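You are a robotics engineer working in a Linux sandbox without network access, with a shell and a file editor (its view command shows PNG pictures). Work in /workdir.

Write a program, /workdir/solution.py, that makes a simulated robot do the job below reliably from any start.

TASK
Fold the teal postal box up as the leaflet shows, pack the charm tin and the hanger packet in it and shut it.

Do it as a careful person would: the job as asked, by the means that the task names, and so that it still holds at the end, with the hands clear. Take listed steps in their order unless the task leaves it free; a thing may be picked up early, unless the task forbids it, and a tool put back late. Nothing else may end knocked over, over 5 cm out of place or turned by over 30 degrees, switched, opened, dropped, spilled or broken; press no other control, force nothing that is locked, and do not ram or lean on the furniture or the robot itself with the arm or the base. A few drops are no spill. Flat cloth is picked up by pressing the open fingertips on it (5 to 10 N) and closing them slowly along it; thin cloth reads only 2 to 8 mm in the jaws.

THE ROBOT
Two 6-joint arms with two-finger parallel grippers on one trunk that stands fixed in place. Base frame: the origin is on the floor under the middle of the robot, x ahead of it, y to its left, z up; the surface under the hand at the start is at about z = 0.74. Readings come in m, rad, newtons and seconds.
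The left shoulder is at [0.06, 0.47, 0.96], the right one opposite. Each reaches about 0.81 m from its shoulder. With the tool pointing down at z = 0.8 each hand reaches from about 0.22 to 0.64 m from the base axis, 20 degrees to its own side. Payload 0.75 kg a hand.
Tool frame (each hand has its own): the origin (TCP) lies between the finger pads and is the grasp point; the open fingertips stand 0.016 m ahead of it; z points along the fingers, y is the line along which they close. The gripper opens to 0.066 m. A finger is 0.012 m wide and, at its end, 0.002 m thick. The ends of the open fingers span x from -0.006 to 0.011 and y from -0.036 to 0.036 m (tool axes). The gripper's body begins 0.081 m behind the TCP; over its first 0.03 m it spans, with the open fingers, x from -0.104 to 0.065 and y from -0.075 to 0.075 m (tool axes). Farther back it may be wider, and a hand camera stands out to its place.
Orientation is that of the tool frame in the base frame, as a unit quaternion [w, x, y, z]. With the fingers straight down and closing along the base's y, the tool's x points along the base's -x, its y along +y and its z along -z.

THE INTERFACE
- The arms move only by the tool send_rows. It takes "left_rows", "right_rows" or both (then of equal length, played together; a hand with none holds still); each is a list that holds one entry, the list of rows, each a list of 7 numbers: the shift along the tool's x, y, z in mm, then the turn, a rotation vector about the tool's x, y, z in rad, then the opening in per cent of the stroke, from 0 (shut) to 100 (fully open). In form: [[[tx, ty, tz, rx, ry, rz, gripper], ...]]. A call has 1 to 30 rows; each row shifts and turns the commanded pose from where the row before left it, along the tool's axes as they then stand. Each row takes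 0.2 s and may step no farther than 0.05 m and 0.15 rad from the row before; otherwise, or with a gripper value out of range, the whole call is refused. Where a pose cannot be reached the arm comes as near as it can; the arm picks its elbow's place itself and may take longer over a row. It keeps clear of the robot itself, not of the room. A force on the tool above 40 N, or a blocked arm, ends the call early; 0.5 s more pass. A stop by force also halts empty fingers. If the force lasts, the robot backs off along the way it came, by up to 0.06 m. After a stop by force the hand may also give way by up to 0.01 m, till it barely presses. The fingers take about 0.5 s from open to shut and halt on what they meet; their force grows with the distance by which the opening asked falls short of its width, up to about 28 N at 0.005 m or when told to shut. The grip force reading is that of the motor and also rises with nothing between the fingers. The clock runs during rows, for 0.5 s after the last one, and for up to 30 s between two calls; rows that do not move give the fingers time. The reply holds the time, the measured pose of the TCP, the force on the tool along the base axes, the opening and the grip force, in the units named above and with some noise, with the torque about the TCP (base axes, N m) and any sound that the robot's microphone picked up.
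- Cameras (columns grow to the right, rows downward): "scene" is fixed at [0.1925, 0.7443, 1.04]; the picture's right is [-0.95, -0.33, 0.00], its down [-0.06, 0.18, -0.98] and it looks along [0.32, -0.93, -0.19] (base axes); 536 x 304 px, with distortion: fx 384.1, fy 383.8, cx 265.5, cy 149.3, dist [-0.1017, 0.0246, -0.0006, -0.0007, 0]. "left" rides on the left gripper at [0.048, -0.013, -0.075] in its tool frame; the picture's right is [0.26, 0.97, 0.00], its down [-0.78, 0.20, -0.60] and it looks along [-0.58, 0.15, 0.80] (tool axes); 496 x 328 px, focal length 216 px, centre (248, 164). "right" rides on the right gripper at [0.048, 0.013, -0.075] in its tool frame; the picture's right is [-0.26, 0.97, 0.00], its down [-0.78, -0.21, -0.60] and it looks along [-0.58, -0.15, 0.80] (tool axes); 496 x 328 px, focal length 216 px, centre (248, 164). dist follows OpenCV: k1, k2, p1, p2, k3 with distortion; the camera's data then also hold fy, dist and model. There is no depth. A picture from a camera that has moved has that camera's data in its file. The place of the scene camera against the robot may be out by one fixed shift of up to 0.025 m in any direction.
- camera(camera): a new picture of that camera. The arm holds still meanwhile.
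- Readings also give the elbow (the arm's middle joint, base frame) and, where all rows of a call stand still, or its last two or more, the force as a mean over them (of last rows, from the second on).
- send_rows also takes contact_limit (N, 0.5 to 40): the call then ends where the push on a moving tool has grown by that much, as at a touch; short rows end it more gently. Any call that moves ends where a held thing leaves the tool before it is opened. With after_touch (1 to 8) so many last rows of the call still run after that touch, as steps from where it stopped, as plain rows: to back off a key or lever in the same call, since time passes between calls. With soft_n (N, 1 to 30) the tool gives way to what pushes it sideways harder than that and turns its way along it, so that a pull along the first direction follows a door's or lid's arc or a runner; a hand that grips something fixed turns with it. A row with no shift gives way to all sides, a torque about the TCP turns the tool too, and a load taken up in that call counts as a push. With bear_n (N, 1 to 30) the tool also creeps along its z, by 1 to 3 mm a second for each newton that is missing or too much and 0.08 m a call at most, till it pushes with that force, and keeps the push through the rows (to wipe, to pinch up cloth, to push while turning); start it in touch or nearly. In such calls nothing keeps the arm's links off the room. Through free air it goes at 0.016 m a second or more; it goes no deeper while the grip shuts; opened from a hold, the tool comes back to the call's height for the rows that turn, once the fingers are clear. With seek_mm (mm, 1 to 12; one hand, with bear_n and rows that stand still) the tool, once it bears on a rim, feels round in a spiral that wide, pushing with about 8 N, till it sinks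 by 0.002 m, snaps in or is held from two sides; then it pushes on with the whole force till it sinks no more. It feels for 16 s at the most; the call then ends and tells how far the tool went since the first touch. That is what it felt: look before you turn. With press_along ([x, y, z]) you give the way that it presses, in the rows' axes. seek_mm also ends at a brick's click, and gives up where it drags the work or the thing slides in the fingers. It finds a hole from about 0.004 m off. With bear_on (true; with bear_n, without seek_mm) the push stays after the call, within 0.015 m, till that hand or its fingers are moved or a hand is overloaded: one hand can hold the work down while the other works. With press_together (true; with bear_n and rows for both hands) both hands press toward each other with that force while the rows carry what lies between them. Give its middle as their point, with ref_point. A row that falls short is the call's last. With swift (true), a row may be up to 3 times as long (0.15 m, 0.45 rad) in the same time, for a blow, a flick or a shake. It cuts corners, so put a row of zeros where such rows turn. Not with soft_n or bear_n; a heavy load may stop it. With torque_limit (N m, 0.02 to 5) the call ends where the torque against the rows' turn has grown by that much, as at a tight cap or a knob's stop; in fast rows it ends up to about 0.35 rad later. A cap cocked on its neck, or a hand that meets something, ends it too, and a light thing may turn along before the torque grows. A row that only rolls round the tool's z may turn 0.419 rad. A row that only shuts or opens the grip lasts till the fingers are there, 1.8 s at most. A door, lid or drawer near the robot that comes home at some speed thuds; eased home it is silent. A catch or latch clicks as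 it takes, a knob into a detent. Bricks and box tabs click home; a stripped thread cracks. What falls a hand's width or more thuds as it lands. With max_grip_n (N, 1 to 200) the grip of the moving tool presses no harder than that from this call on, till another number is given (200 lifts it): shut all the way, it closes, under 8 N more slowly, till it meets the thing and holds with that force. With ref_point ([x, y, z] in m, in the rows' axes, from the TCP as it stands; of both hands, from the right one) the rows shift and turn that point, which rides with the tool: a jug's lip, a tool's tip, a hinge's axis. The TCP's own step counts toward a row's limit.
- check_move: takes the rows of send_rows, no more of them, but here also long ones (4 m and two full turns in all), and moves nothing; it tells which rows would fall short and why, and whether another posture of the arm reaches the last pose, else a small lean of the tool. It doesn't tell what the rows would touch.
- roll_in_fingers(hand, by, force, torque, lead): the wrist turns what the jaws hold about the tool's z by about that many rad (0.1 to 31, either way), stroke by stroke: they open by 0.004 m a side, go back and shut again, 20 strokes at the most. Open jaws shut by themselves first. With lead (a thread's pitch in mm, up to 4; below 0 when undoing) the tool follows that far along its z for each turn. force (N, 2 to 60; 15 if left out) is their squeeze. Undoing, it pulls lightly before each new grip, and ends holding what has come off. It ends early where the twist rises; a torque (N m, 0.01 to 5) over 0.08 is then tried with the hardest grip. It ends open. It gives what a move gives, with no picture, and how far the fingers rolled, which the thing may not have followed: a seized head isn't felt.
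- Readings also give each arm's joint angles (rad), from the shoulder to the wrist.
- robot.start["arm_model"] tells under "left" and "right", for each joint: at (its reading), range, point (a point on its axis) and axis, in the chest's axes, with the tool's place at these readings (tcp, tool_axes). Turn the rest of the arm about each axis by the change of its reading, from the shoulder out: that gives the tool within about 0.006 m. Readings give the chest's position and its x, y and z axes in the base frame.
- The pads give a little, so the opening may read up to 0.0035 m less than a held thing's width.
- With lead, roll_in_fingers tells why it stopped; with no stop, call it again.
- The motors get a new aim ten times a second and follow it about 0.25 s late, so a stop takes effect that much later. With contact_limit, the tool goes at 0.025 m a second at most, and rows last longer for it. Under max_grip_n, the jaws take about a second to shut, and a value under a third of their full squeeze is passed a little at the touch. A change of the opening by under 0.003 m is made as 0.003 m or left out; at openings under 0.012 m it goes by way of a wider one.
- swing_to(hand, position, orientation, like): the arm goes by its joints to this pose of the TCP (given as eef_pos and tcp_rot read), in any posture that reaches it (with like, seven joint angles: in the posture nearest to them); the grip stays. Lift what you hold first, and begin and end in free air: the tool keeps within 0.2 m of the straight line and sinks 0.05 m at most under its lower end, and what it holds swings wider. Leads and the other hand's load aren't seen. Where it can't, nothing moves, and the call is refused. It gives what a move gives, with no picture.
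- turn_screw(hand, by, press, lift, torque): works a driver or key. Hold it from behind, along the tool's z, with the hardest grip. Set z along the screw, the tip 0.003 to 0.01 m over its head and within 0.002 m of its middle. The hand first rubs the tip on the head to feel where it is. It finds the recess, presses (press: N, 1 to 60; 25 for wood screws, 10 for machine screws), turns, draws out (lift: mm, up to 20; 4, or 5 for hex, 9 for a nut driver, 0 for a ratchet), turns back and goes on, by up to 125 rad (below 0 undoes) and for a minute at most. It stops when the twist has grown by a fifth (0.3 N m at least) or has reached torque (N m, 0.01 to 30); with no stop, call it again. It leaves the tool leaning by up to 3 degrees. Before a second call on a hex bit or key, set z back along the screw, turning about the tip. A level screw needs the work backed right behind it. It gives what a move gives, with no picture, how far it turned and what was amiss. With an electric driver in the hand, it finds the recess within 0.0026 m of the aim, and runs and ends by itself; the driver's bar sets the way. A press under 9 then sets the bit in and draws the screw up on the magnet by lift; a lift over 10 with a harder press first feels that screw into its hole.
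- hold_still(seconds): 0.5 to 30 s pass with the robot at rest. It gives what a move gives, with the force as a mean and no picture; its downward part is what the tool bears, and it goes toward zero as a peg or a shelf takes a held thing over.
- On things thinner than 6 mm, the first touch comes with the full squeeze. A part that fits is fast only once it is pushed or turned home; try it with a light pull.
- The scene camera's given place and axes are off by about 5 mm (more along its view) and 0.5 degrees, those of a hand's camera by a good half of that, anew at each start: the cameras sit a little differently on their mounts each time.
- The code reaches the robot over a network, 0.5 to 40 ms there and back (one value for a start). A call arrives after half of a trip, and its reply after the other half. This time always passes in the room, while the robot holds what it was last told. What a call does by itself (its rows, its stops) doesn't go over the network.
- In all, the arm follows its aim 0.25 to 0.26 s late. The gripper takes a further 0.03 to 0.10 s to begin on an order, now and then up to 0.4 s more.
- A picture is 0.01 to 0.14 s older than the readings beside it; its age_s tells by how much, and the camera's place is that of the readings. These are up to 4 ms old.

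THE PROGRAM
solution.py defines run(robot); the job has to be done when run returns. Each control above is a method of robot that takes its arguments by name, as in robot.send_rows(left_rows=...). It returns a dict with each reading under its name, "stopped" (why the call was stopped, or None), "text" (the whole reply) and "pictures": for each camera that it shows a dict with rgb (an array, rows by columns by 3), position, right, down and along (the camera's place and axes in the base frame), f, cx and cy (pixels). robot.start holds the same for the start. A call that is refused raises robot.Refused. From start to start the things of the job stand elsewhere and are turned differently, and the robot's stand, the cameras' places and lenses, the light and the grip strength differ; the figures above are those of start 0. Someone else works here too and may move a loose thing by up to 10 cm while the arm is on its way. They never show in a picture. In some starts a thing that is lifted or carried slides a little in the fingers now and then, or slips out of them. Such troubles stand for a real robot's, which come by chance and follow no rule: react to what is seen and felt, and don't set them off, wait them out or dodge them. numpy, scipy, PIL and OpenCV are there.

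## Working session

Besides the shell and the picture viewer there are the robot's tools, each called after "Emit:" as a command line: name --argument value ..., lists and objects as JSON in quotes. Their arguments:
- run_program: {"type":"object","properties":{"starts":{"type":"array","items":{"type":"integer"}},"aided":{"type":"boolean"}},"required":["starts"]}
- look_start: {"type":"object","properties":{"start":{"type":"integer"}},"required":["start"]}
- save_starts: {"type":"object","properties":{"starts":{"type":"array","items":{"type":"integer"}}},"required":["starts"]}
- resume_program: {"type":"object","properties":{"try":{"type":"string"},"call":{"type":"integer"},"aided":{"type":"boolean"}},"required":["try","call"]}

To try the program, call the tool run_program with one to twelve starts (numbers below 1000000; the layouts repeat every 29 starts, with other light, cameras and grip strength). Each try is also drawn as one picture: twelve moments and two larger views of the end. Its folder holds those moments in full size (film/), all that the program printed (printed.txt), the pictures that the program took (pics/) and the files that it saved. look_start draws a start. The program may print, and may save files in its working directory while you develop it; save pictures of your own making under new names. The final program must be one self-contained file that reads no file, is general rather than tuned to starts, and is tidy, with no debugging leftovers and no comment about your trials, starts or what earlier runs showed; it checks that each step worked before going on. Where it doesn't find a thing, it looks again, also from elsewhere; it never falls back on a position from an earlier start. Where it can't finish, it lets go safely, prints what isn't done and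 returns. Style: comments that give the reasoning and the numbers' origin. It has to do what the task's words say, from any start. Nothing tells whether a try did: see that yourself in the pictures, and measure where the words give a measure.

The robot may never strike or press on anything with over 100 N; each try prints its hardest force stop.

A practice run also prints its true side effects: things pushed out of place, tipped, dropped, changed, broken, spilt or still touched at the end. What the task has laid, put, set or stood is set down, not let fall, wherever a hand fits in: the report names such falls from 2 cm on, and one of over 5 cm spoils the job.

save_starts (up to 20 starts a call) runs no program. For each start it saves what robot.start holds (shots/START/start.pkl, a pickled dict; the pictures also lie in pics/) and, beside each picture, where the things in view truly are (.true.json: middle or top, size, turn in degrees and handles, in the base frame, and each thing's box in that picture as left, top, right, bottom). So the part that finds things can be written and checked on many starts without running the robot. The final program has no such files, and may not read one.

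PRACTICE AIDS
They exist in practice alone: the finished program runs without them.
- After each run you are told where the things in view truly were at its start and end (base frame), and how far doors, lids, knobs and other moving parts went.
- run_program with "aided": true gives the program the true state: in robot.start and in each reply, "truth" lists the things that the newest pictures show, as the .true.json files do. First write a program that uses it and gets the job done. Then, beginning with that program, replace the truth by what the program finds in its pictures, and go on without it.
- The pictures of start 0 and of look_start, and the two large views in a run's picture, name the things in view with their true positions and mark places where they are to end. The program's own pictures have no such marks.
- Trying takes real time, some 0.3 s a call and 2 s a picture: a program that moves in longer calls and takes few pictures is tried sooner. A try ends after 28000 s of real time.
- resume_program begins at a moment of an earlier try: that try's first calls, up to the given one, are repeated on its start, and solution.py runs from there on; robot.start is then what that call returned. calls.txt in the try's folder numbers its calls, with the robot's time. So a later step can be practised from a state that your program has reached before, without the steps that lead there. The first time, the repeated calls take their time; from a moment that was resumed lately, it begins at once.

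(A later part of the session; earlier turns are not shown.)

```bash
cd /workdir; cat src/f_work.py src/j_job.py src/z_dev.py
```

```text
# ---------------------------------------------------------------- what all steps share
class Work:
    def __init__(self, rig):
        self.rig, self.things = rig, things_to_pack()
        self.box = self.seen = self.site = self.carried = None
        self.middle = 0.0

    def orient(self, yaw):
        """Fix which arm works at the lid and which at the front; everything after this is mirror-symmetric."""
        self.flip = 1 if np.cos(yaw) > 0 else -1
        self.lid_hand, self.front_hand = HANDS[::self.flip]
        self.far, self.near = "RL"[::self.flip]

    def at(self, a, v, w):
        return self.box.at(self.flip * a, v, w)

    def dir(self, a, v, w=0):
        return self.box.dir(self.flip * a, v, w)

    def local(self, p):
        return self.box.local(p) * [self.flip, 1, 1]

    def stance(self, lean_a, lean_v, camera):
        """Fingers down, the wrist leaning by these degrees along a and v, the camera facing this way (a, v)."""
        return frame(-self.dir(np.tan(np.radians(lean_a)), np.tan(np.radians(lean_v)), 1), x=self.dir(*camera))

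    def other(self, hand):
        return HANDS[hand == "left"]

    def own(self, hand):
        return self.dir(0, 1 if hand == self.lid_hand else -1)

    def lower_finger(self, R):
        return (int(np.sign(R[:, 1] @ self.dir(0, 1))),)

    def flat_panels(self):
        frames = self.box.frames()
        return [n for n, (R, t) in frames.items() if (t + PANELS[n].corners @ R.T)[:, 2].max() < TABLE + 0.008]

    def rolled(self):
        return self.box["front"] > 80 and self.box["top"] + self.box["inner"] > 165

    def placed(self, x, lid_y):
        """The box as it is, lying along y with its floor's middle at x and lid_y toward the lid's hand."""
        box = self.box.copy()
        box.x[[0, 1, 5]] = x, self.middle + self.flip * lid_y, np.pi * (self.flip < 0)
        return box

    def room(self, hand, pose, width=0.0):
        """How much room the arm has in this pose, in m; a joint's margin of 0.1 rad counts as 0.01 m."""
        asked = fk(hand, ik(hand, *pose)[0] - self.rig.eyes.offsets(hand))
        points = hand_points(pose, width)
        low = points[points[:, 2] < TABLE + 0.04]
        return min(joint_margin(hand, asked) / 10, gap_to_stand(hand_points(asked, width)) - 0.017, gap_to_stand(points),
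                   self.site.gap_to_leaflet(points),
                   *(t.gap(low) for t in self.things if len(low) and t.place is not None and t is not self.carried))

    def clearance(self, hand, stages, touches=(), others=None):
        """The least room over the stages (pose, box, opening): to joint ends, stand, table, box and the other hand's points."""
        least = np.inf
        for (a, _, _), (b, _, _) in zip(stages, stages[1:]):
            poses = [between(a, b, s) for s in np.linspace(0, 1, 6)]
            jump = np.abs(np.diff([ik(hand, *pose)[0] for pose in poses], axis=0)).max()
            least = min(least, (1 - jump) / 10, *(joint_margin(hand, pose) / 10 for pose in poses))
        for pose, box, width in stages:
            if least < -0.01:
                break
            body, fingers = (pose[0] + part @ pose[1].T for part in (BODY_SKIN, finger_skin(width)))
            least = min(least, self.room(hand, pose, width), body[:, 2].min() - TABLE - 0.005)
            if least > -0.01:
                least = min(least, gap_to_box(body, box) - 0.005, gap_to_box(fingers, box, touches) + 0.002)
            if least > -0.01 and others is not None:
                least = min(least, others.query(np.vstack([body, fingers]))[0].min() - 0.015)
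        return least

    def choose(self, options, judge, enough=0.01):
        """The first option that leaves enough room, else the one that leaves most."""
        best = -np.inf, None
        for option in options:
            score = judge(option)
            if score > best[0]:
                best = score, option
            if score >= enough:
                break
        self.chosen(*best)
        if best[0] < -0.006:
            raise Setback("no room for the hand")
        return best[1]

    def chosen(self, score, option):
        pass

    def note(self, tag, hands=HANDS):
        pass

    def aside(self, hand, pose):
        """A waiting place on the arm's own side, clear of the box and the leaflet."""
        p, R = pose
        side = -SIGN[hand]
        p = vec(np.clip(p[0], 0.33, 0.42), self.middle + side * max(0.16, side * (p[1] - self.middle)), max(p[2], TABLE + 0.12))
        while gap_to_box(hand_points((p, R), STROKE), self.box) < 0.02:
            p = p + Z * 0.01
        return p - self.site.leaflet[1] * max(0, 0.03 - self.site.gap_to_leaflet(hand_points((p, R), STROKE))), R

    def idle(self, hand, poses):
        """Where this hand waits while the other goes through these poses: two hands' widths farther to its side."""
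        side = -SIGN[hand]
        y = side * max(0.2 + side * self.middle, *(side * p[1] + 0.26 for p, _ in poses))
        return self.aside(hand, (vec(0.36, y, TABLE + 0.17), rot(Z, -side * 90) @ DOWN))

    def withdraw(self, *hands):
        """Straight up out of the box, then toward the arm's own side."""
        rig, ways = self.rig, {}
        for h in hands:
            rig.arms[h].push = np.zeros(3)
            p, R = rig.arms[h].aim
            up = p + Z * max(0, TABLE + 0.08 - p[2], self.box.corners()[:, 2].max() + 0.025 - p[2])
            waiting = self.aside(h, (up, R))
            ways[h] = [(p + (up - p) * 0.1, R), (up, R), waiting if joint_margin(h, waiting) > 0.05 else (up + Z * 0.04, R)]
        rig.move(ways)

    def approach(self, poses, widths, later=()):
        """From the arm's own side to just over these poses; a hand with none gets out of the way of the later ones."""
        rig = self.rig
        waiting = {h: self.aside(h, poses[h]) if h in poses else self.idle(h, later) for h in HANDS}
        rig.travel(waiting, widths, max_grip_n=200)
        rig.move({h: (vec(p[0], p[1], max(p[2] + 0.02, TABLE + 0.08)), R) for h, (p, R) in poses.items()})
        self.glance(next(iter(poses)))

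    def alight(self, hand, pose):
        """Go to a pose just over the table. The arm's error is made up higher, where the finger can't catch on it."""
        self.rig.move({hand: (pose[0] + Z * 0.012, pose[1])}, 0.012)
        self.rig.settle(hand, tries=3)
        self.rig.move({hand: pose}, 0.004)

    def recover(self):
        """Let go of whatever is held or pressed and get the hands clear."""
        rig = self.rig
        for _ in range(3):
            try:
                for h in HANDS:
                    rig.arms[h].aim, rig.arms[h].push = (rig.pose(h)[0], rig.arms[h].aim[1]), np.zeros(3)
                    if rig.width(h) > rig.arms[h].width + 0.0015:
                        rig.grip(h, min(rig.width(h) + 0.025, STROKE))
                rig.move({h: (arm.aim[0] - arm.aim[1][:, 2] * 0.02, arm.aim[1]) for h, arm in rig.arms.items()}, 0.005)
                self.withdraw(*HANDS)
                break
            except Stopped:
                continue
        self.carried = None

    def press(self, hand, point, R, width, force, over=0.008):
        """Come down on point, feel its true height and bear on it."""
        rig, arm = self.rig, self.rig.arms[hand]
        drop = lowest(R, width) - lowest_of_tip(R)
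        rig.move({hand: tip_pose(point + Z * (drop + over), R)}, 0.012, widths={hand: width})
        rig.settle(hand, tries=2)
        rig.move({hand: tip_pose(point + Z * (drop - 0.003), R)}, 0.003)
        rig.bear({hand: -Z * min(force, 9)})
        arm.push = -Z * force
        rig.move({hand: (arm.aim[0] + Z * min(rig.error(hand)[2], 0.004), R)}, rows=2)

    def release(self, hand, rise=0.03):
        arm = self.rig.arms[hand]
        arm.push = np.zeros(3)
        self.rig.move({hand: (arm.aim[0] + Z * 0.004, arm.aim[1])}, rows=2)
        self.rig.move({hand: (arm.aim[0] + Z * rise, arm.aim[1])})

    def hold(self, hand, pose, force, over=0.008):
        self.press(hand, tip_of(pose), pose[1], 0.0, force, over)

    def plan_hold(self, hand, places, stages, touches=None):
        """Where and how this hand bears on a flat panel, clear of the box in all its states and of the other hand."""
        own = 1 if hand == self.lid_hand else -1
        boxes = [box for _, box, _ in stages]
        others = cKDTree(np.vstack([hand_points(pose, width) for pose, _, width in stages]))

        def pose_of(option):
            place, lean_v, lean_a, camera = option
            R = self.stance(lean_a, own * lean_v, (np.sin(np.radians(camera)), own * np.cos(np.radians(camera))))
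            return tip_pose(self.at(*place, 2.8), R)

        def judge(option):
            return self.clearance(hand, [(pose_of(option), box, 0.0) for box in boxes], touches or self.flat_panels(), others)

        return pose_of(self.choose(product(places, (35, 25, 45, 15), (0, 15, -15), (-90, 90, 0, -45, 45, 180)), judge, 0.004))


# ---------------------------------------------------------------- the whole job
class Unfinished(Exception):
    """The job can't be finished."""


class Job(Looking, Folding, Sliding, Packing):
    def achieve(self, what, done, step, tries=4, enough=None):
        """Repeat step, looking at the box after each go, until done."""
        for _ in range(tries):
            if done():
                return
            try:
                step()
            except Setback as setback:
                print("%s: %s" % (what, setback))
                self.recover()
            self.take_stock()
        if not (enough or done)():
            raise Unfinished(what)

    def take_stock(self):
        for _ in range(3):
            try:
                return self.inspect()
            except Setback as setback:
                print("looking at the box: %s" % setback)
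                self.recover()
        raise Unfinished("making out the box")

    def clear(self, stages):
        for thing in self.things:
            def out_of_the_way():
                return thing.place is not None and (self.packed(thing) and self.rolled()
                                                    or self.in_the_way(thing.outline(thing.place, thing.turn), stages).max() < 0)
            self.achieve("moving the %s aside" % thing.name, out_of_the_way, lambda: self.park(self.find(thing), stages), 6)

    def bring(self, x, lid_y, within=0.01):
        """Slide the box to where the arms reach what the next step needs."""
        def off():
            goal = self.placed(x, lid_y)
            return max(np.linalg.norm((goal.x - self.box.x)[:2] * [1, 0.6]) / within, abs(wrap(goal.x[5] - self.box.x[5])) / 0.07)

        def step():
            goal = self.placed(x, lid_y)
            self.clear(self.way_to(goal))
            (self.drag if self.handles() else self.slide)(self.placed(x, lid_y))

        self.achieve("sliding the box into reach", lambda: off() < 1, step, 9, lambda: off() < 2.5)
        self.clear([self.box])

    def fold(self, what, done, place, step, **options):
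        def placed_step():
            self.bring(*place)
            step()
        self.achieve("folding " + what, done, placed_step, **options)

    def settle_on_a_place(self):
        """Choose which arm takes the lid, and where along y the fingers have table under them all round the box."""
        self.orient(self.box.x[5])

        def margin(middle):
            self.middle = middle
            fingers = [self.placed(x, 0).at(self.flip * a, v, 0) for x, a, v in
                       ((0.345, 125, 0), (0.396, -125, 0), (0.38, 0, -148), (0.396, 60, 235), (0.396, 104, 171))]
            return min(self.site.inside(np.array(fingers)).min(), 0.025) - abs(middle) / 10

        self.middle = max(np.linspace(-0.1, 0.1, 21), key=margin)

    def work(self):
        def side_is_up(tag, least=86):
            return self.box["side" + tag] > least or self.box["fear" + tag] > 45

        def leaf_is(name, least):
            return lambda: self.box[name] > least or self.box["back"] > 15

        self.fold("the lid", lambda: self.box["lid"] + self.box["back"] > 6.5, (0.345, 0), self.set_lid, tries=6)
        for tag, x in ((self.far, 0.345), (self.near, 0.418)):
            self.fold("a side", lambda: side_is_up(tag), (x, 0), lambda: self.fold_side(tag), enough=lambda: side_is_up(tag, 78))
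        for end, tag in product(("fear", "bear"), (self.far, self.near)):
            self.fold("an ear", lambda: 70 < self.box[end + tag] < 112, (0.384, 0, 0.012), lambda: self.fold_ear(end, tag))
        self.fold("the front wall", lambda: self.box["front"] > 40, (0.378, 0, 0.025), self.raise_front)
        self.fold("the inner wall", self.rolled, (0.378, 0, 0.03), self.roll_over)
        for tag, x in ((self.far, 0.362), (self.near, 0.395)):
            self.fold("a wing", leaf_is("wing" + tag, 89), (x, -0.06, 0.012), lambda: self.fold_leaf("wing" + tag),
                      enough=leaf_is("wing" + tag, 85))
        self.fold("the flap", leaf_is("flap", 55), (0.385, -0.06, 0.02), lambda: self.fold_leaf("flap", 120))
        self.fold("the back wall", lambda: self.box["back"] > 15, (0.385, -0.06, 0.02), self.raise_back)
        for thing in self.things:
            self.achieve("packing the " + thing.name, lambda: self.packed(thing), lambda: self.pack(self.find(thing)), 8)
        self.fold("the lid shut", lambda: self.box["back"] > 78 and self.box["back"] + self.box["lid"] > 172, (0.385, -0.06, 0.025), self.shut)


import pickle, time
_print = print
def print(*a):
    _print(*a)
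    if 'runs' in os.getcwd(): log('!!', *a)
LOUD = [1]; STEPS = [999]
def draw(view, box, scale=2, name=None, gamma=0.8, crop=None):
    im = cv2.resize((255 * (view.rgb[..., ::-1] / 255.) ** gamma).astype('u1'), None, fx=scale, fy=scale, interpolation=cv2.INTER_CUBIC)
    if box is not None:
        fr = box.frames()
        Rs = np.array([f[0] for f in fr.values()])[EDGE_PANEL]; ts = np.array([f[1] for f in fr.values()])[EDGE_PANEL]
        P = ts + np.einsum("nij,nj->ni", Rs, EDGE_POINT)
        vis = cast(fr, view.t, P - view.t)[0] < 1 + 0.006 / np.linalg.norm(P - view.t, axis=1)
        vis &= (P - view.t) @ view.R[:, 2] > 0.01
        for q in view.project(P[vis]): cv2.circle(im, tuple(np.clip((q + .5) * scale, -1e4, 1e4).astype(int)), 1, (0, 0, 255), -1)
    if name: cv2.imwrite(name, im)
    return im
TRUTH_NAMES = {'right side': 'sideR', 'left side': 'sideL', 'right front ear': 'fearR', 'left front ear': 'fearL', 'right back ear': 'bearR', 'left back ear': 'bearL',
  'front wall': 'front', 'wall top': 'top', 'inner wall': 'inner', 'back wall': 'back', 'lid': 'lid', 'lid flap': 'flap', 'right lid wing': 'wingR', 'left lid wing': 'wingL'}
def truth_box(truth, old=None):
    T = {t['name']: t for t in truth or []}
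    b = T.get('teal postal box')
    box = old.copy() if old is not None else Box(0, 0, 0)
    if b:
        box.x[:2] = b['centre'][:2]; box.x[5] = np.radians(b['yaw']); box.tilt = b.get('tilt'); box.z = b['centre'][2]
    box.seen = []
    for k, n in TRUTH_NAMES.items():
        if 'teal postal box ' + k in T: box[n] = T['teal postal box ' + k]['now']; box.seen.append(n)
    return box
import os, copy, sys
np.set_printoptions(precision=1, suppress=True, linewidth=200)
class DevRig(Rig):
    """counts calls, keeps truth, saves checkpoints for resume_program"""
    def __init__(self, robot):
        self.n = 0; self.truth = robot.start.get('truth'); self.views = []; self.tb = None; self.things = {}
        Rig.__init__(self, robot)
    def call(self, name, **args):
        self.n += 1
        r = Rig.call(self, name, **args)
        self.truth = r.get('truth', self.truth)
        if self.truth: self.tb = truth_box(self.truth, self.tb); self.things.update({t['name']: t for t in self.truth if 'box' not in t['name']})
        if name != 'camera':
            with open('log.pkl', 'ab') as f:
                pickle.dump((self.n, {k: v for k, v in r.items() if k not in ('pictures', 'truth')}, plain(self.arms)), f)
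            ex = [l for l in r['text'].split('\n') if not l.startswith(('left_', 'right_', 'chest', 'time_s')) and 'joints allow' not in l and 'stops so far' not in l]
            if ex or r['stopped']: log('  #%d' % self.n, [e[:150] for e in ex])
        return r
    def look(self, camera):
        r = self.call("camera", camera=camera)
        rd = {k: v for k, v in self.reading.items() if k not in ('pictures', 'truth')}
        pickle.dump((camera, r['pictures'][camera], rd, self.eyes.x.copy(), None if self.tb is None else self.tb.x), open('v%04d.pkl' % self.n, 'wb'))
        v = View(camera, r['pictures'][camera], self.reading); v.n = self.n
        return v
    def followed(self, hand, k):
        if (k % 3 == 2 and LOUD[0] > 1) or LOUD[0] > 2: self.look(hand); A = rz(self.tb.x[5]); log('     k%d #%d e%s push%s w%.0f/%.0f' % (k, self.n, self.error(hand) @ A * 1e3, (self.arms[hand].push @ A).round(), self.width(hand) * 1e3, self.arms[hand].width * 1e3), delta(self))
    def checkpoint(self, tag, **extra):
        d = {k: v for k, v in self.__dict__.items() if k not in ('robot', 'reading', 'views')}
        pickle.dump((plain(d), plain(extra)), open('ck_%s.pkl' % tag, 'wb'))
    def restore(self, path):
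        d, extra = pickle.load(open('/workdir/runs/' + path, 'rb'))
        self.__dict__.update(unplain(d))
        for a in self.arms.values():
            for k, v in Arm(a.hand).__dict__.items(): a.__dict__.setdefault(k, v)
        return unplain(extra)
def plain(o):
    if isinstance(o, dict): return {k: plain(v) for k, v in o.items()}
    if isinstance(o, (list, tuple)): return type(o)(plain(v) for v in o)
    if type(o).__name__ in globals() and hasattr(o, '__dict__') and not isinstance(o, type): return {'__cls__': type(o).__name__, 'd': plain(o.__dict__)}
    return o
def unplain(o):
    if isinstance(o, dict):
        if '__cls__' in o:
            x = object.__new__(globals()[o['__cls__']]); x.__dict__.update(unplain(o['d'])); return x
        return {k: unplain(v) for k, v in o.items()}
    if isinstance(o, (list, tuple)): return type(o)(unplain(v) for v in o)
    return o
class DevJob(Job):
    def note(self, tag, hands=HANDS):
        if not LOUD[0]: return
        g = self.rig
        if LOUD[0] > 1: g.look(hands[0])
        out = '%-7s#%d' % (tag, g.n)
        for h in hands:
            A = rz(self.box.x[5]) * [self.flip, 1, 1]
            out += ' %s %s e%s F%s' % ('F' if h == self.front_hand else 'L', self.local(tip_of(g.pose(h))), g.error(h) @ A * 1e3, ((g.arms[h].pushing - np.linalg.solve(g.give(h), g.error(h))) @ A).round().astype(int))
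        log(out, delta(g) if LOUD[0] > 1 else '')
    def chosen(self, score, option):
        log('  chose', option, '%.3f' % score)
    def surveyed(self, views):
        log('surveyed', self.box, '%.2f' % self.box.match, '| true', self.rig.tb, [int(v.edges[1].sum() * 10 // max(1, len(v.edges[1]))) for v in views])
        log('  site', [(round(float(a), 2), round(np.degrees(np.arctan2(n[1], n[0]))), round(float(d), 3)) for a, n, d in self.site.edges + [self.site.leaflet]])
    def searched(self, thing, score, place, turn):
        t = self.rig.things.get(thing.name)
        if sys._getframe(2).f_code.co_name == 'inspect':
            old = self.__dict__.setdefault('told', {}).get(thing.name)
            if score < 0.6 or old is not None and np.linalg.norm(old - place) < 0.005: return
        self.__dict__.setdefault('told', {})[thing.name] = place
        log('  %s #%d %.2f' % (thing.name, self.rig.n, score), place[:2] * 1e3, '%.0f' % np.degrees(turn), '' if t is None else 'err %s %.0f z%.3f' % ((place[:2] - t['centre'][:2]) * 1e3, t['yaw'] % 180, t['centre'][2]))
    def look_round(self, again=False):
        vs = Job.look_round(self, again)
        with open('looks.pkl', 'ab') as f: pickle.dump(([v.n for v in vs], self.box.x.copy(), None if self.rig.tb is None else self.rig.tb.x.copy()), f)
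        if again: log('  second look', self.box, '%.2f' % self.box.match)
        return vs
    def glanced(self, moved, gain):
        if gain > 500: log('  glance #%d' % self.rig.n, (moved.x - self.box.x)[:2] * 1e3, int(gain))
    def inspect(self):
        Job.inspect(self)
        t, b = self.rig.tb, self.box
        if t is not None:
            log('  inspect #%d' % self.rig.n, delta(self.rig), '| m%.2f' % b.match, (b.x[:2] - t.x[:2]) * 1e3, '%.1f' % np.degrees(wrap(b.x[5] - t.x[5])), ' '.join('%s~%.0f' % (n, b[n]) for n in HINGES if abs(b[n] - t[n]) > 4.5))
        else:
            tb, self.rig.tb = self.rig.tb, b; log('  inspect #%d' % self.rig.n, delta(self.rig), '| m%.2f' % b.match); self.rig.tb = tb
        self.save('%d' % self.rig.n)
    def achieve(self, what, done, step, *a, **k):
        def loud():
            log('==', what, '#%d' % self.rig.n); STEPS[0] -= 1
            if STEPS[0] < 0: raise Unfinished('dev limit')
            step()
        Job.achieve(self, what, done, loud, *a, **k)
    def save(self, tag):
        self.rig.checkpoint(tag, **{k: v for k, v in self.__dict__.items() if k != 'rig'})
def log(*a):
    with open('log.txt', 'a') as f: f.write(' '.join(str(x) for x in a).replace('np.float64', '') + '\n')
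def whole(robot, path=None):
    if path: g, j = resume(robot, path)
    else: g = DevRig(robot); j = DevJob(g)
    try:
        if not path: j.survey(); j.settle_on_a_place(); log('middle', j.middle, 'flip', j.flip); j.save('%d' % g.n)
        j.work(); print('DONE')
    except Unfinished as u: print('UNFINISHED', u)
def resume(robot, path):
    g = DevRig(robot); j = DevJob(g); j.__dict__.update(g.restore(path))
    if j.seen is None: j.seen = j.box.copy()
    return g, j
def delta(g):
    """what changed in the truth since it was last printed"""
    b = g.tb
    if b is None: return ''
    old = getattr(g, 'said', Box(0, 0, 0)); out = ''
    if np.abs(b.x[:2] - old.x[:2]).max() > 0.0015 or abs(np.sin(b.x[5] - old.x[5])) > 0.02: out = '(%.3f %.3f %.0f) ' % (*b.x[:2], np.degrees(b.x[5])); old.x[:6] = b.x[:6]
    for n in HINGES:
        if abs(b[n] - old[n]) > 1.2: out += '%s=%.0f ' % (n, b[n]); old[n] = b[n]
    g.said = old
    return out + ('tilt%s' % b.tilt if getattr(b, 'tilt', 0) else '')
```

```bash
cd /workdir; cat src/c_state.py src/i_look.py
```

```text
# ---------------------------------------------------------------- reading the box's state from pictures
def agreement(views, box, stride=1):
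    frames = box.frames()
    return sum(view.agreement(frames, stride) for view in views)


def shift_to_fit(views, box, steps):
    """Shift and turn the box on the table, by these steps in mm, for as long as it then covers more teal."""
    for step in steps:
        stride = 4 if step > 8 else 2
        best, turn = agreement(views, box, stride), step / 150
        for _ in range(6):
            options = []
            for du, dv, dyaw in np.vstack([np.eye(3), -np.eye(3)]):
                options.append(box.copy())
                options[-1].x[:2] = box.at(du * step + dyaw * turn * 40, dv * step, 0)[:2]
                options[-1].x[5] += dyaw * turn
            scores = [agreement(views, option, stride) for option in options]
            if max(scores) <= best:
                break
            best, box = max(scores), options[np.argmax(scores)]
    return box


RESTS = {"front": [dict(front=f, top=t, inner=i) for f, t, i in ((50, 3, 1), (50, 57, 35), (50, 57, 60), (88, 95, 62), (89, 80, 99))],
         "back": [dict(back=b, lid=l) for b, l in ((0, 14), (17, 27), (35, 40), (52, 55), (87, 70), (87, 95))]}


def swing_to_fit(views, box, name):
    """Try one crease at all its angles, also with the next panel of its chain keeping its direction."""
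    angles = np.arange(-60 if "ear" in name else 0, 130, 5.0)
    options = [box.copy(**rest) for rest in RESTS.get(name, [])] + [box.copy(**{name: angle}) for angle in angles]
    for child in ("top", "inner", "lid", "flap"):
        if PANELS[child].parent == name:
            both = box[name] + box[child]
            options += [box.copy(**{name: angle, child: both - angle}) for angle in angles if -5 < both - angle < 125]
    options.sort(key=lambda option: -agreement(views, option, 2))
    options = [option.copy(**{name: option[name] + d}) for option in options[:3] for d in (-1.7, 0, 1.7)]
    return max([box] + options, key=lambda option: agreement(views, option) + 15 * len(views) * (option is box))


def read_box(eyes, views, before, expected):
    """The box's state after a step that was to take it from before to expected, and may have ended anywhere."""
    def blend(place, share):
        box = place.copy()
        box.x[6:] = before.x[6:] + (expected.x[6:] - before.x[6:]) * share
        return box

    def refine(box):
        untouched = {name: 0.3 for name in HINGES if abs(box[name]) < 1.5 and abs(expected[name]) < 1.5}
        return eyes.fit(views, box, spread(0.005, 2, 3, **untouched), (5, 3, 2, 2))

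    box = max((blend(place, share) for place in (before, expected) for share in (0, 0.5, 1)), key=lambda b: agreement(views, b, 4))
    box = shift_to_fit(views, box, (32, 16, 8, 4))
    box = max((blend(box, share) for share in np.linspace(0, 1, 11)), key=lambda b: agreement(views, b, 2))
    box = refine(shift_to_fit(views, box, (4, 2)))
    doubtful = {name for name in HINGES if abs(box[name] - expected[name]) > 8}
    for _ in range(3):
        doubtful.update(*(lineage(name) for name in HINGES if box.matches[name] < 0.5))
        swung = box
        for name in HINGES:
            if name in doubtful:
                swung = swing_to_fit(views, swung, name)
        if np.abs(swung.x - box.x).max() < 0.05:
            break
        box = refine(swung)
    return box


# ---------------------------------------------------------------- looking
class Looking(Work):
    def views(self, cameras):
        views = [self.rig.look(camera) for camera in cameras]
        for view in views:
            self.rig.eyes.mask(view)
        return views

    def overview(self):
        """Pictures of the whole table from over the leaflet's top."""
        views = []
        for tilt, width in ((-20, STROKE), (-5, 0.03), (10, STROKE), (25, STROKE)):
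            self.rig.travel({h: (vec(0.30, -SIGN[h] * 0.17, 1.06), rot(Y, -tilt) @ DOWN) for h in HANDS}, dict.fromkeys(HANDS, width))
            views += self.views(HANDS)
        return views + self.views(["scene"])

    def look_pose(self, hand, target, toward, distance, heading=0.0, between_fingers=False):
        """The camera this far from target. It sees it on its axis, or 12 degrees off the fingers' line, over their tips."""
        t, axes = self.rig.eyes.mount(hand)
        R = frame(-toward, y=rot(Z, heading) @ Y) @ (frame(axes[:, 2], y=Y).T if between_fingers else rot(Y, 12))
        return target + unit(toward) * distance - R @ t, R

    def close_views(self, hand):
        """Eight pictures of the blank from low down in unlike postures, which tell the joints' offsets apart."""
        rig, random, side, views = self.rig, np.random.default_rng(0), -SIGN[hand], []
        rig.travel({self.other(hand): (vec(0.28, -side * 0.3, 1.06), DOWN)})
        for _ in range(400):
            target = self.box.at(0, 42, 0) + vec(*random.uniform(-0.06, 0.06, 2), 0)
            toward = vec(random.uniform(-0.7, 0.4), side * random.uniform(-0.1, 0.9), 1)
            pose = self.look_pose(hand, target, toward, random.uniform(0.17, 0.28), -side * random.uniform(-20, 130))
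            if len(views) < 8 and joint_margin(hand, pose) > 0.2 and all(
                    self.room(hand, step, STROKE) > 0.012 and step[0][2] > TABLE + 0.075 for step in rig.route(hand, pose)[::-1]):
                rig.travel({hand: pose}, {hand: STROKE})
                views += self.views([hand])
        return views

    def survey(self):
        """Find the blank, the table and the things, and calibrate arms and cameras on the blank's known outline."""
        rig, eyes = self.rig, self.rig.eyes
        views = self.overview()
        for hand in HANDS:
            eyes.fit_mount(hand, [view for view in views if view.camera == hand])
        for _ in range(3):
            for view in views:
                eyes.mask(view)
            self.box = eyes.fit(views, search_blank(views)[1], spread(0.02, 5), (25, 18, 12, 8), (0.004, 0.02), True)
            self.box = eyes.fit(views, self.box, spread(0.02, 5), learn=True)
            if self.box.match > 0.7:
                self.site = Site(views, self.box)
                close = self.close_views("left") + self.close_views("right")
                self.box = eyes.fit(views + close, self.box, spread(0.02, 5), (18, 12, 8, 5, 3, 2, 2), learn=True)
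                self.surveyed(views + close)
                if self.box.match > 0.85:
                    self.site, self.seen = Site(views, self.box), self.box.copy()
                    for thing in self.things:
                        self.search(thing, views[:-1])
                    return
            eyes.x = eyes.mean.copy()
            views = self.overview()
        raise Unfinished("finding the blank")

    def search(self, thing, views, near=None, half=(0.24, 0.5), least=0.6):
        def allowed(points):
            return self.site.inside(points) > -0.01

        floor = TABLE + (CARD if near is not None and self.packed(thing) else 0)
        score, place, turn = search_thing(thing, views, (0.42, 0) if near is None else near, half, allowed, floor)
        if score > least:
            thing.place, thing.turn = place, turn
        self.searched(thing, score, place, turn)
        return score > least

    def find(self, thing):
        """Make sure that the thing's place is known."""
        if thing.place is None and not self.search(thing, self.overview()[:-1], least=0.5):
            raise Setback("the %s isn't to be seen" % thing.name)
        return thing

    def spot(self, thing, hand):
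        """The thing's place as the hand over it sees it."""
        views = self.views([hand])
        if not self.search(thing, views, thing.place, 0.03, 0.5):
            thing.place = None
            raise Setback("the %s isn't where it was" % thing.name)

    def look_round(self, again=False):
        """Pictures of the box: along it from both ends, or, at a second look, across it from the robot's side."""
        corners, poses = self.box.corners(), {}
        target = (corners.min(0) + corners.max(0)) / 2
        for h in HANDS:
            side = -SIGN[h]
            options = [self.look_pose(h, target, vec(-0.45 - back, side * 0.55, 1), 0.34) if again else
                       self.look_pose(h, target, vec(-0.05 - 0.2 * side - back, side * 0.8, 1), 0.31, -side * 90, True)
                       for back in (0, -0.1, 0.1, -0.2, 0.2, -0.3, 0.3, 0.45, 0.6)]
            poses[h] = max(options, key=lambda pose: min(self.room(h, pose, STROKE), 0.015))
        self.rig.travel(poses, dict.fromkeys(HANDS, STROKE))
        return self.views(HANDS if again else HANDS + ("scene",))

    def inspect(self):
        """See how the box stands now, and whether the things are still where they were."""
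        eyes, seen, expected = self.rig.eyes, self.seen, self.box
        views = self.look_round()
        self.box = read_box(eyes, views, seen, expected)
        if self.box.match < 0.75 or np.abs(self.box.x - expected.x)[6:].max() > 0.3 or np.abs(self.box.x - expected.x)[:2].max() > 0.05:
            views += self.look_round(True)
            self.box = read_box(eyes, views, seen, self.box)
        if self.box.match < 0.65:
            found = expected.copy()
            found.x[:6] = search_blank(views, expected)[1].x[:6]
            self.box = max(self.box, read_box(eyes, views, seen, found), key=lambda box: box.match)
        if self.box.match < 0.5:
            self.box = expected
            raise Setback("the box isn't to be made out")
        for thing in self.things:
            if self.packed(thing, seen):
                thing.place, thing.turn = self.box.at(*seen.local(thing.place)), thing.turn + self.box.x[5] - seen.x[5]
            elif thing.place is not None:
                self.search(thing, [view for view in views if view.camera != "scene"], thing.place, 0.11)
        self.seen = self.box.copy()

    def glance(self, hand):
        """Make sure that nobody has moved the box while the hand was on its way."""
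        views = self.views([hand])
        moved = shift_to_fit(views, self.box, (16, 8, 4))
        self.glanced(moved, agreement(views, moved, 2) - agreement(views, self.box, 2))
        if np.abs(moved.corners() - self.box.corners()).max() > 0.007 and agreement(views, moved, 2) > agreement(views, self.box, 2) + 1500:
            raise Setback("the box has been moved")

    def glanced(self, moved, gain):
        pass
```

```bash
cd /workdir; cat src/b_model.py | sed -n 1,150p; cat src/e_room.py; cat tmp/rs.sh
```

```text
# ---------------------------------------------------------------- the box as a chain of panels
TABLE = 0.740
CARD = 0.0028


def _mirror(half):
    return half + [(-u, v) for u, v in half[::-1]]


def _panels():
    out = {"base": (None, (0, 0), (0, 1), _mirror([(76.5, -54.2), (76.5, 54.2)])),
           "front": ("base", (0, -54.2), (0, -1), _mirror([(77.5, -93.2), (77.5, -54.2)])),
           "top": ("front", (0, -93.2), (0, -1), _mirror([(74, -99.9), (74, -93.2)])),
           "inner": ("top", (0, -99.9), (0, -1), _mirror([(71, -137), (74, -99.9)])),
           "back": ("base", (0, 54.2), (0, 1), _mirror([(76.5, 54.2), (76.5, 93.1)])),
           "lid": ("back", (0, 93.1), (0, 1), _mirror([(72, 93.1), (72, 191.1)])),
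           "flap": ("lid", (0, 191.1), (0, 1), _mirror([(66.7, 191.1), (55.5, 221.3)]))}
    for tag, s in (("R", 1), ("L", -1)):
        def own(pts):
            return [(s * u, v) for u, v in pts[::s]]
        out["side" + tag] = ("base", (s * 76.5, 0), (s, 0),
                             own([(76.5, -50.7), (115.5, -50.7), (115.5, 50.7), (76.5, 50.7)]))
        out["fear" + tag] = ("side" + tag, (s * 96.7, -50.7), (0, -1),
                             own([(79.3, -100), (104, -100), (113.8, -81), (113.8, -50.7), (79.3, -50.7)]))
        out["bear" + tag] = ("side" + tag, (s * 96.7, 50.7), (0, 1),
                             own([(79.3, 50.7), (113.8, 50.7), (113.8, 78), (104, 97), (79.3, 97)]))
        out["wing" + tag] = ("lid", (s * 72, 142), (s, 0),
                             own([(72, 97), (80, 101.5), (89.5, 109.5), (103.8, 133), (103.8, 171.3), (72, 185)]))
    return out


class Panel:
    def __init__(self, name, parent, hinge, outward, outline):
        self.name, self.parent = name, parent
        self.hinge = vec(*hinge, 0) / 1000
        self.outward = vec(*outward, 0)
        self.axis = np.cross(self.outward, Z)
        self.corners = np.array([(u, v, 0) for u, v in outline], float) / 1000
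        along = np.roll(self.corners, -1, 0) - self.corners
        self.lengths = np.linalg.norm(along, axis=1)
        self.along = along / self.lengths[:, None]
        self.normals = np.cross(self.along, Z)
        self.planes = np.vstack([self.normals, Z, -Z])
        self.limits = np.r_[(self.normals * self.corners).sum(1), CARD / 2, CARD / 2]

    def covers(self, points):
        return (points @ self.planes[:-2].T <= self.limits[:-2]).all(-1)

    def strike(self, R, t, origin, rays):
        """How near each ray meets the panel (1 / ray lengths; 0 or less: not at all), and whether on teal."""
        normals = self.planes @ R.T
        gaps = self.limits - normals @ (origin - t) + 1e-9
        if gaps.min() > 0:
            return np.zeros(rays.shape[1:]), np.zeros(rays.shape[1:], bool)
        nearness = np.tensordot((normals / gaps[:, None]).astype(rays.dtype), rays, 1)
        entry = nearness[gaps < 0].min(0)
        return entry * (entry > nearness[gaps > 0].max(0)), ~(nearness[(gaps < 0) & self.cut] == entry).any(0)


def _mark_cut_faces(panels):
    """An edge is a crease where another panel lies beyond its middle; elsewhere it shows the brown cut card."""
    for panel in panels.values():
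        beyond = panel.corners + panel.along * panel.lengths[:, None] / 2 + panel.normals * 0.0005
        panel.cut = np.r_[~np.any([other.covers(beyond) for other in panels.values()], 0), False, False]
    return panels


PANELS = _mark_cut_faces({name: Panel(name, *data) for name, data in _panels().items()})
HINGES = [name for name in PANELS if name != "base"]


def lineage(name):
    return [] if name == "base" else lineage(PANELS[name].parent) + [name]


class Box:
    """Pose of the floor panel's middle (x, y, z, two small tilts, yaw) and the creases' angles."""

    def __init__(self, x, y, yaw):
        self.x = np.zeros(6 + len(HINGES))
        self.x[:6] = x, y, TABLE + CARD / 2, 0, 0, yaw

    def copy(self, **angles):
        other = Box(0, 0, 0)
        other.x = self.x.copy()
        for name, deg in angles.items():
            other[name] = deg
        return other

    def __getitem__(self, name):
        return np.degrees(self.x[6 + HINGES.index(name)])

    def __setitem__(self, name, deg):
        self.x[6 + HINGES.index(name)] = np.radians(deg)

    @property
    def R(self):
        return expm(vec(self.x[3], self.x[4], 0)) @ rz(self.x[5])

    def at(self, u, v, w):
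        """Base-frame point from millimetres along, across and above the table."""
        return vec(self.x[0], self.x[1], TABLE) + rz(self.x[5]) @ vec(u, v, w) / 1000

    def dir(self, u, v, w):
        return rz(self.x[5]) @ unit(vec(u, v, w))

    def local(self, p):
        return (np.asarray(p) - vec(self.x[0], self.x[1], TABLE)) @ rz(self.x[5]) * 1000

    def frames(self):
        out = {"base": (self.R, self.x[:3])}
        for name, angle in zip(HINGES, self.x[6:]):
            panel = PANELS[name]
            R, t = out[panel.parent]
            turn = expm(panel.axis * angle)
            out[name] = (R @ turn, t + R @ (panel.hinge - turn @ panel.hinge))
        return out

    def corners(self):
        return np.vstack([t + PANELS[name].corners @ R.T for name, (R, t) in self.frames().items()])

    def on(self, name, u, v, w=0):
        """Where the point (u, v) of the flat blank now is, w mm off the panel's inner face side."""
        R, t = self.frames()[name]
        return t + R @ vec(u, v, w) / 1000

    def __str__(self):
        return "(%.4f %.4f %.1f) " % (self.x[0], self.x[1], np.degrees(self.x[5])) + " ".join(
            "%s=%.0f" % (n, self[n]) for n in HINGES if abs(self[n]) > 1.5)


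def _edge_samples(step=0.005):
    rows = []
    for k, panel in enumerate(PANELS.values()):
        for a, d, n, length in zip(panel.corners, panel.along, panel.normals, panel.lengths):
            count = int(length / step)
            for s in (np.arange(count) + 0.5) / max(count, 1):
                u, v, _ = point = a + d * length * s
                jut = 0 if v > -0.1369 else 0.002 if 0.025 < abs(u) < 0.059 else -0.001
                rows.append([k, *point, *d, *(n * jut)])
    rows = np.array(rows)
    return rows[:, 0].astype(int), rows[:, 1:4], rows[:, 4:7], rows[:, 7:10]


EDGE_PANEL, EDGE_POINT, EDGE_ALONG, EDGE_JUT = _edge_samples()
MOVES = np.array([[hinge in lineage(name) for hinge in HINGES] for name in PANELS])




# ---------------------------------------------------------------- room to move
LIMITS = np.array([[-3.05, -1.82, 0.035, -3.05, 0.2, -3.05], [3.05, 1.22, 3.1, 3.05, 2.2, 3.05]])
STAND = 0.165, 0.835


def hand_points(pose, width):
    return pose[0] + np.vstack([BODY_SKIN, finger_skin(width)]) @ pose[1].T


def gap_to_box(points, box, skip=()):
    gaps = [1.0]
    for name, (R, t) in box.frames().items():
        if name in skip:
            continue
        panel, q = PANELS[name], (points - t) @ R
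        aside = (q @ panel.normals.T - (panel.normals * panel.corners).sum(1)).max(1)
        gaps.append(np.hypot(np.maximum(aside, 0), q[:, 2]).min() - CARD / 2)
    return min(gaps)


def gap_to_stand(points):
    return np.maximum(points[:, 0] - STAND[0], points[:, 2] - STAND[1]).min()


def joint_margin(hand, pose):
    """Least distance of a joint from its end in rad; a nearly stretched arm counts as one at its end."""
    q, reach = ik(hand, *pose)
    return min((q - LIMITS[0]).min(), (LIMITS[1] - q).min(), (UPPER + FORE - reach) * 10)


def gap_between(points, others):
    return cKDTree(others).query(points)[0].min()


def touching(box, name, point, R, width, sides):
    """The tool pose in which these fingers touch the panel's outer face, their tip over point (u, v)."""
    panel, (A, t) = PANELS[name], box.frames()[name]
    p = tip_pose(box.on(name, *point), R, width, sides[0] if len(sides) == 1 else 0)[0]
    q = (p + finger_skin(width, sides, 0.0015) @ R.T - t) @ A
    over = (q @ panel.normals.T <= (panel.normals * panel.corners).sum(1)).all(1)
    return p - A[:, 2] * (q[over, 2].max() + CARD / 2), R
# usage: sh tmp/rs.sh LOUD STEPS RUN_startS CALL
printf 'def run(robot):\n    LOUD[0]=%s;STEPS[0]=%s;whole(robot,"%s/ck_%s.pkl")\n' $1 $2 $3 $4 > /workdir/tmp/e.py; sh /workdir/mk.sh tmp/e.py
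```

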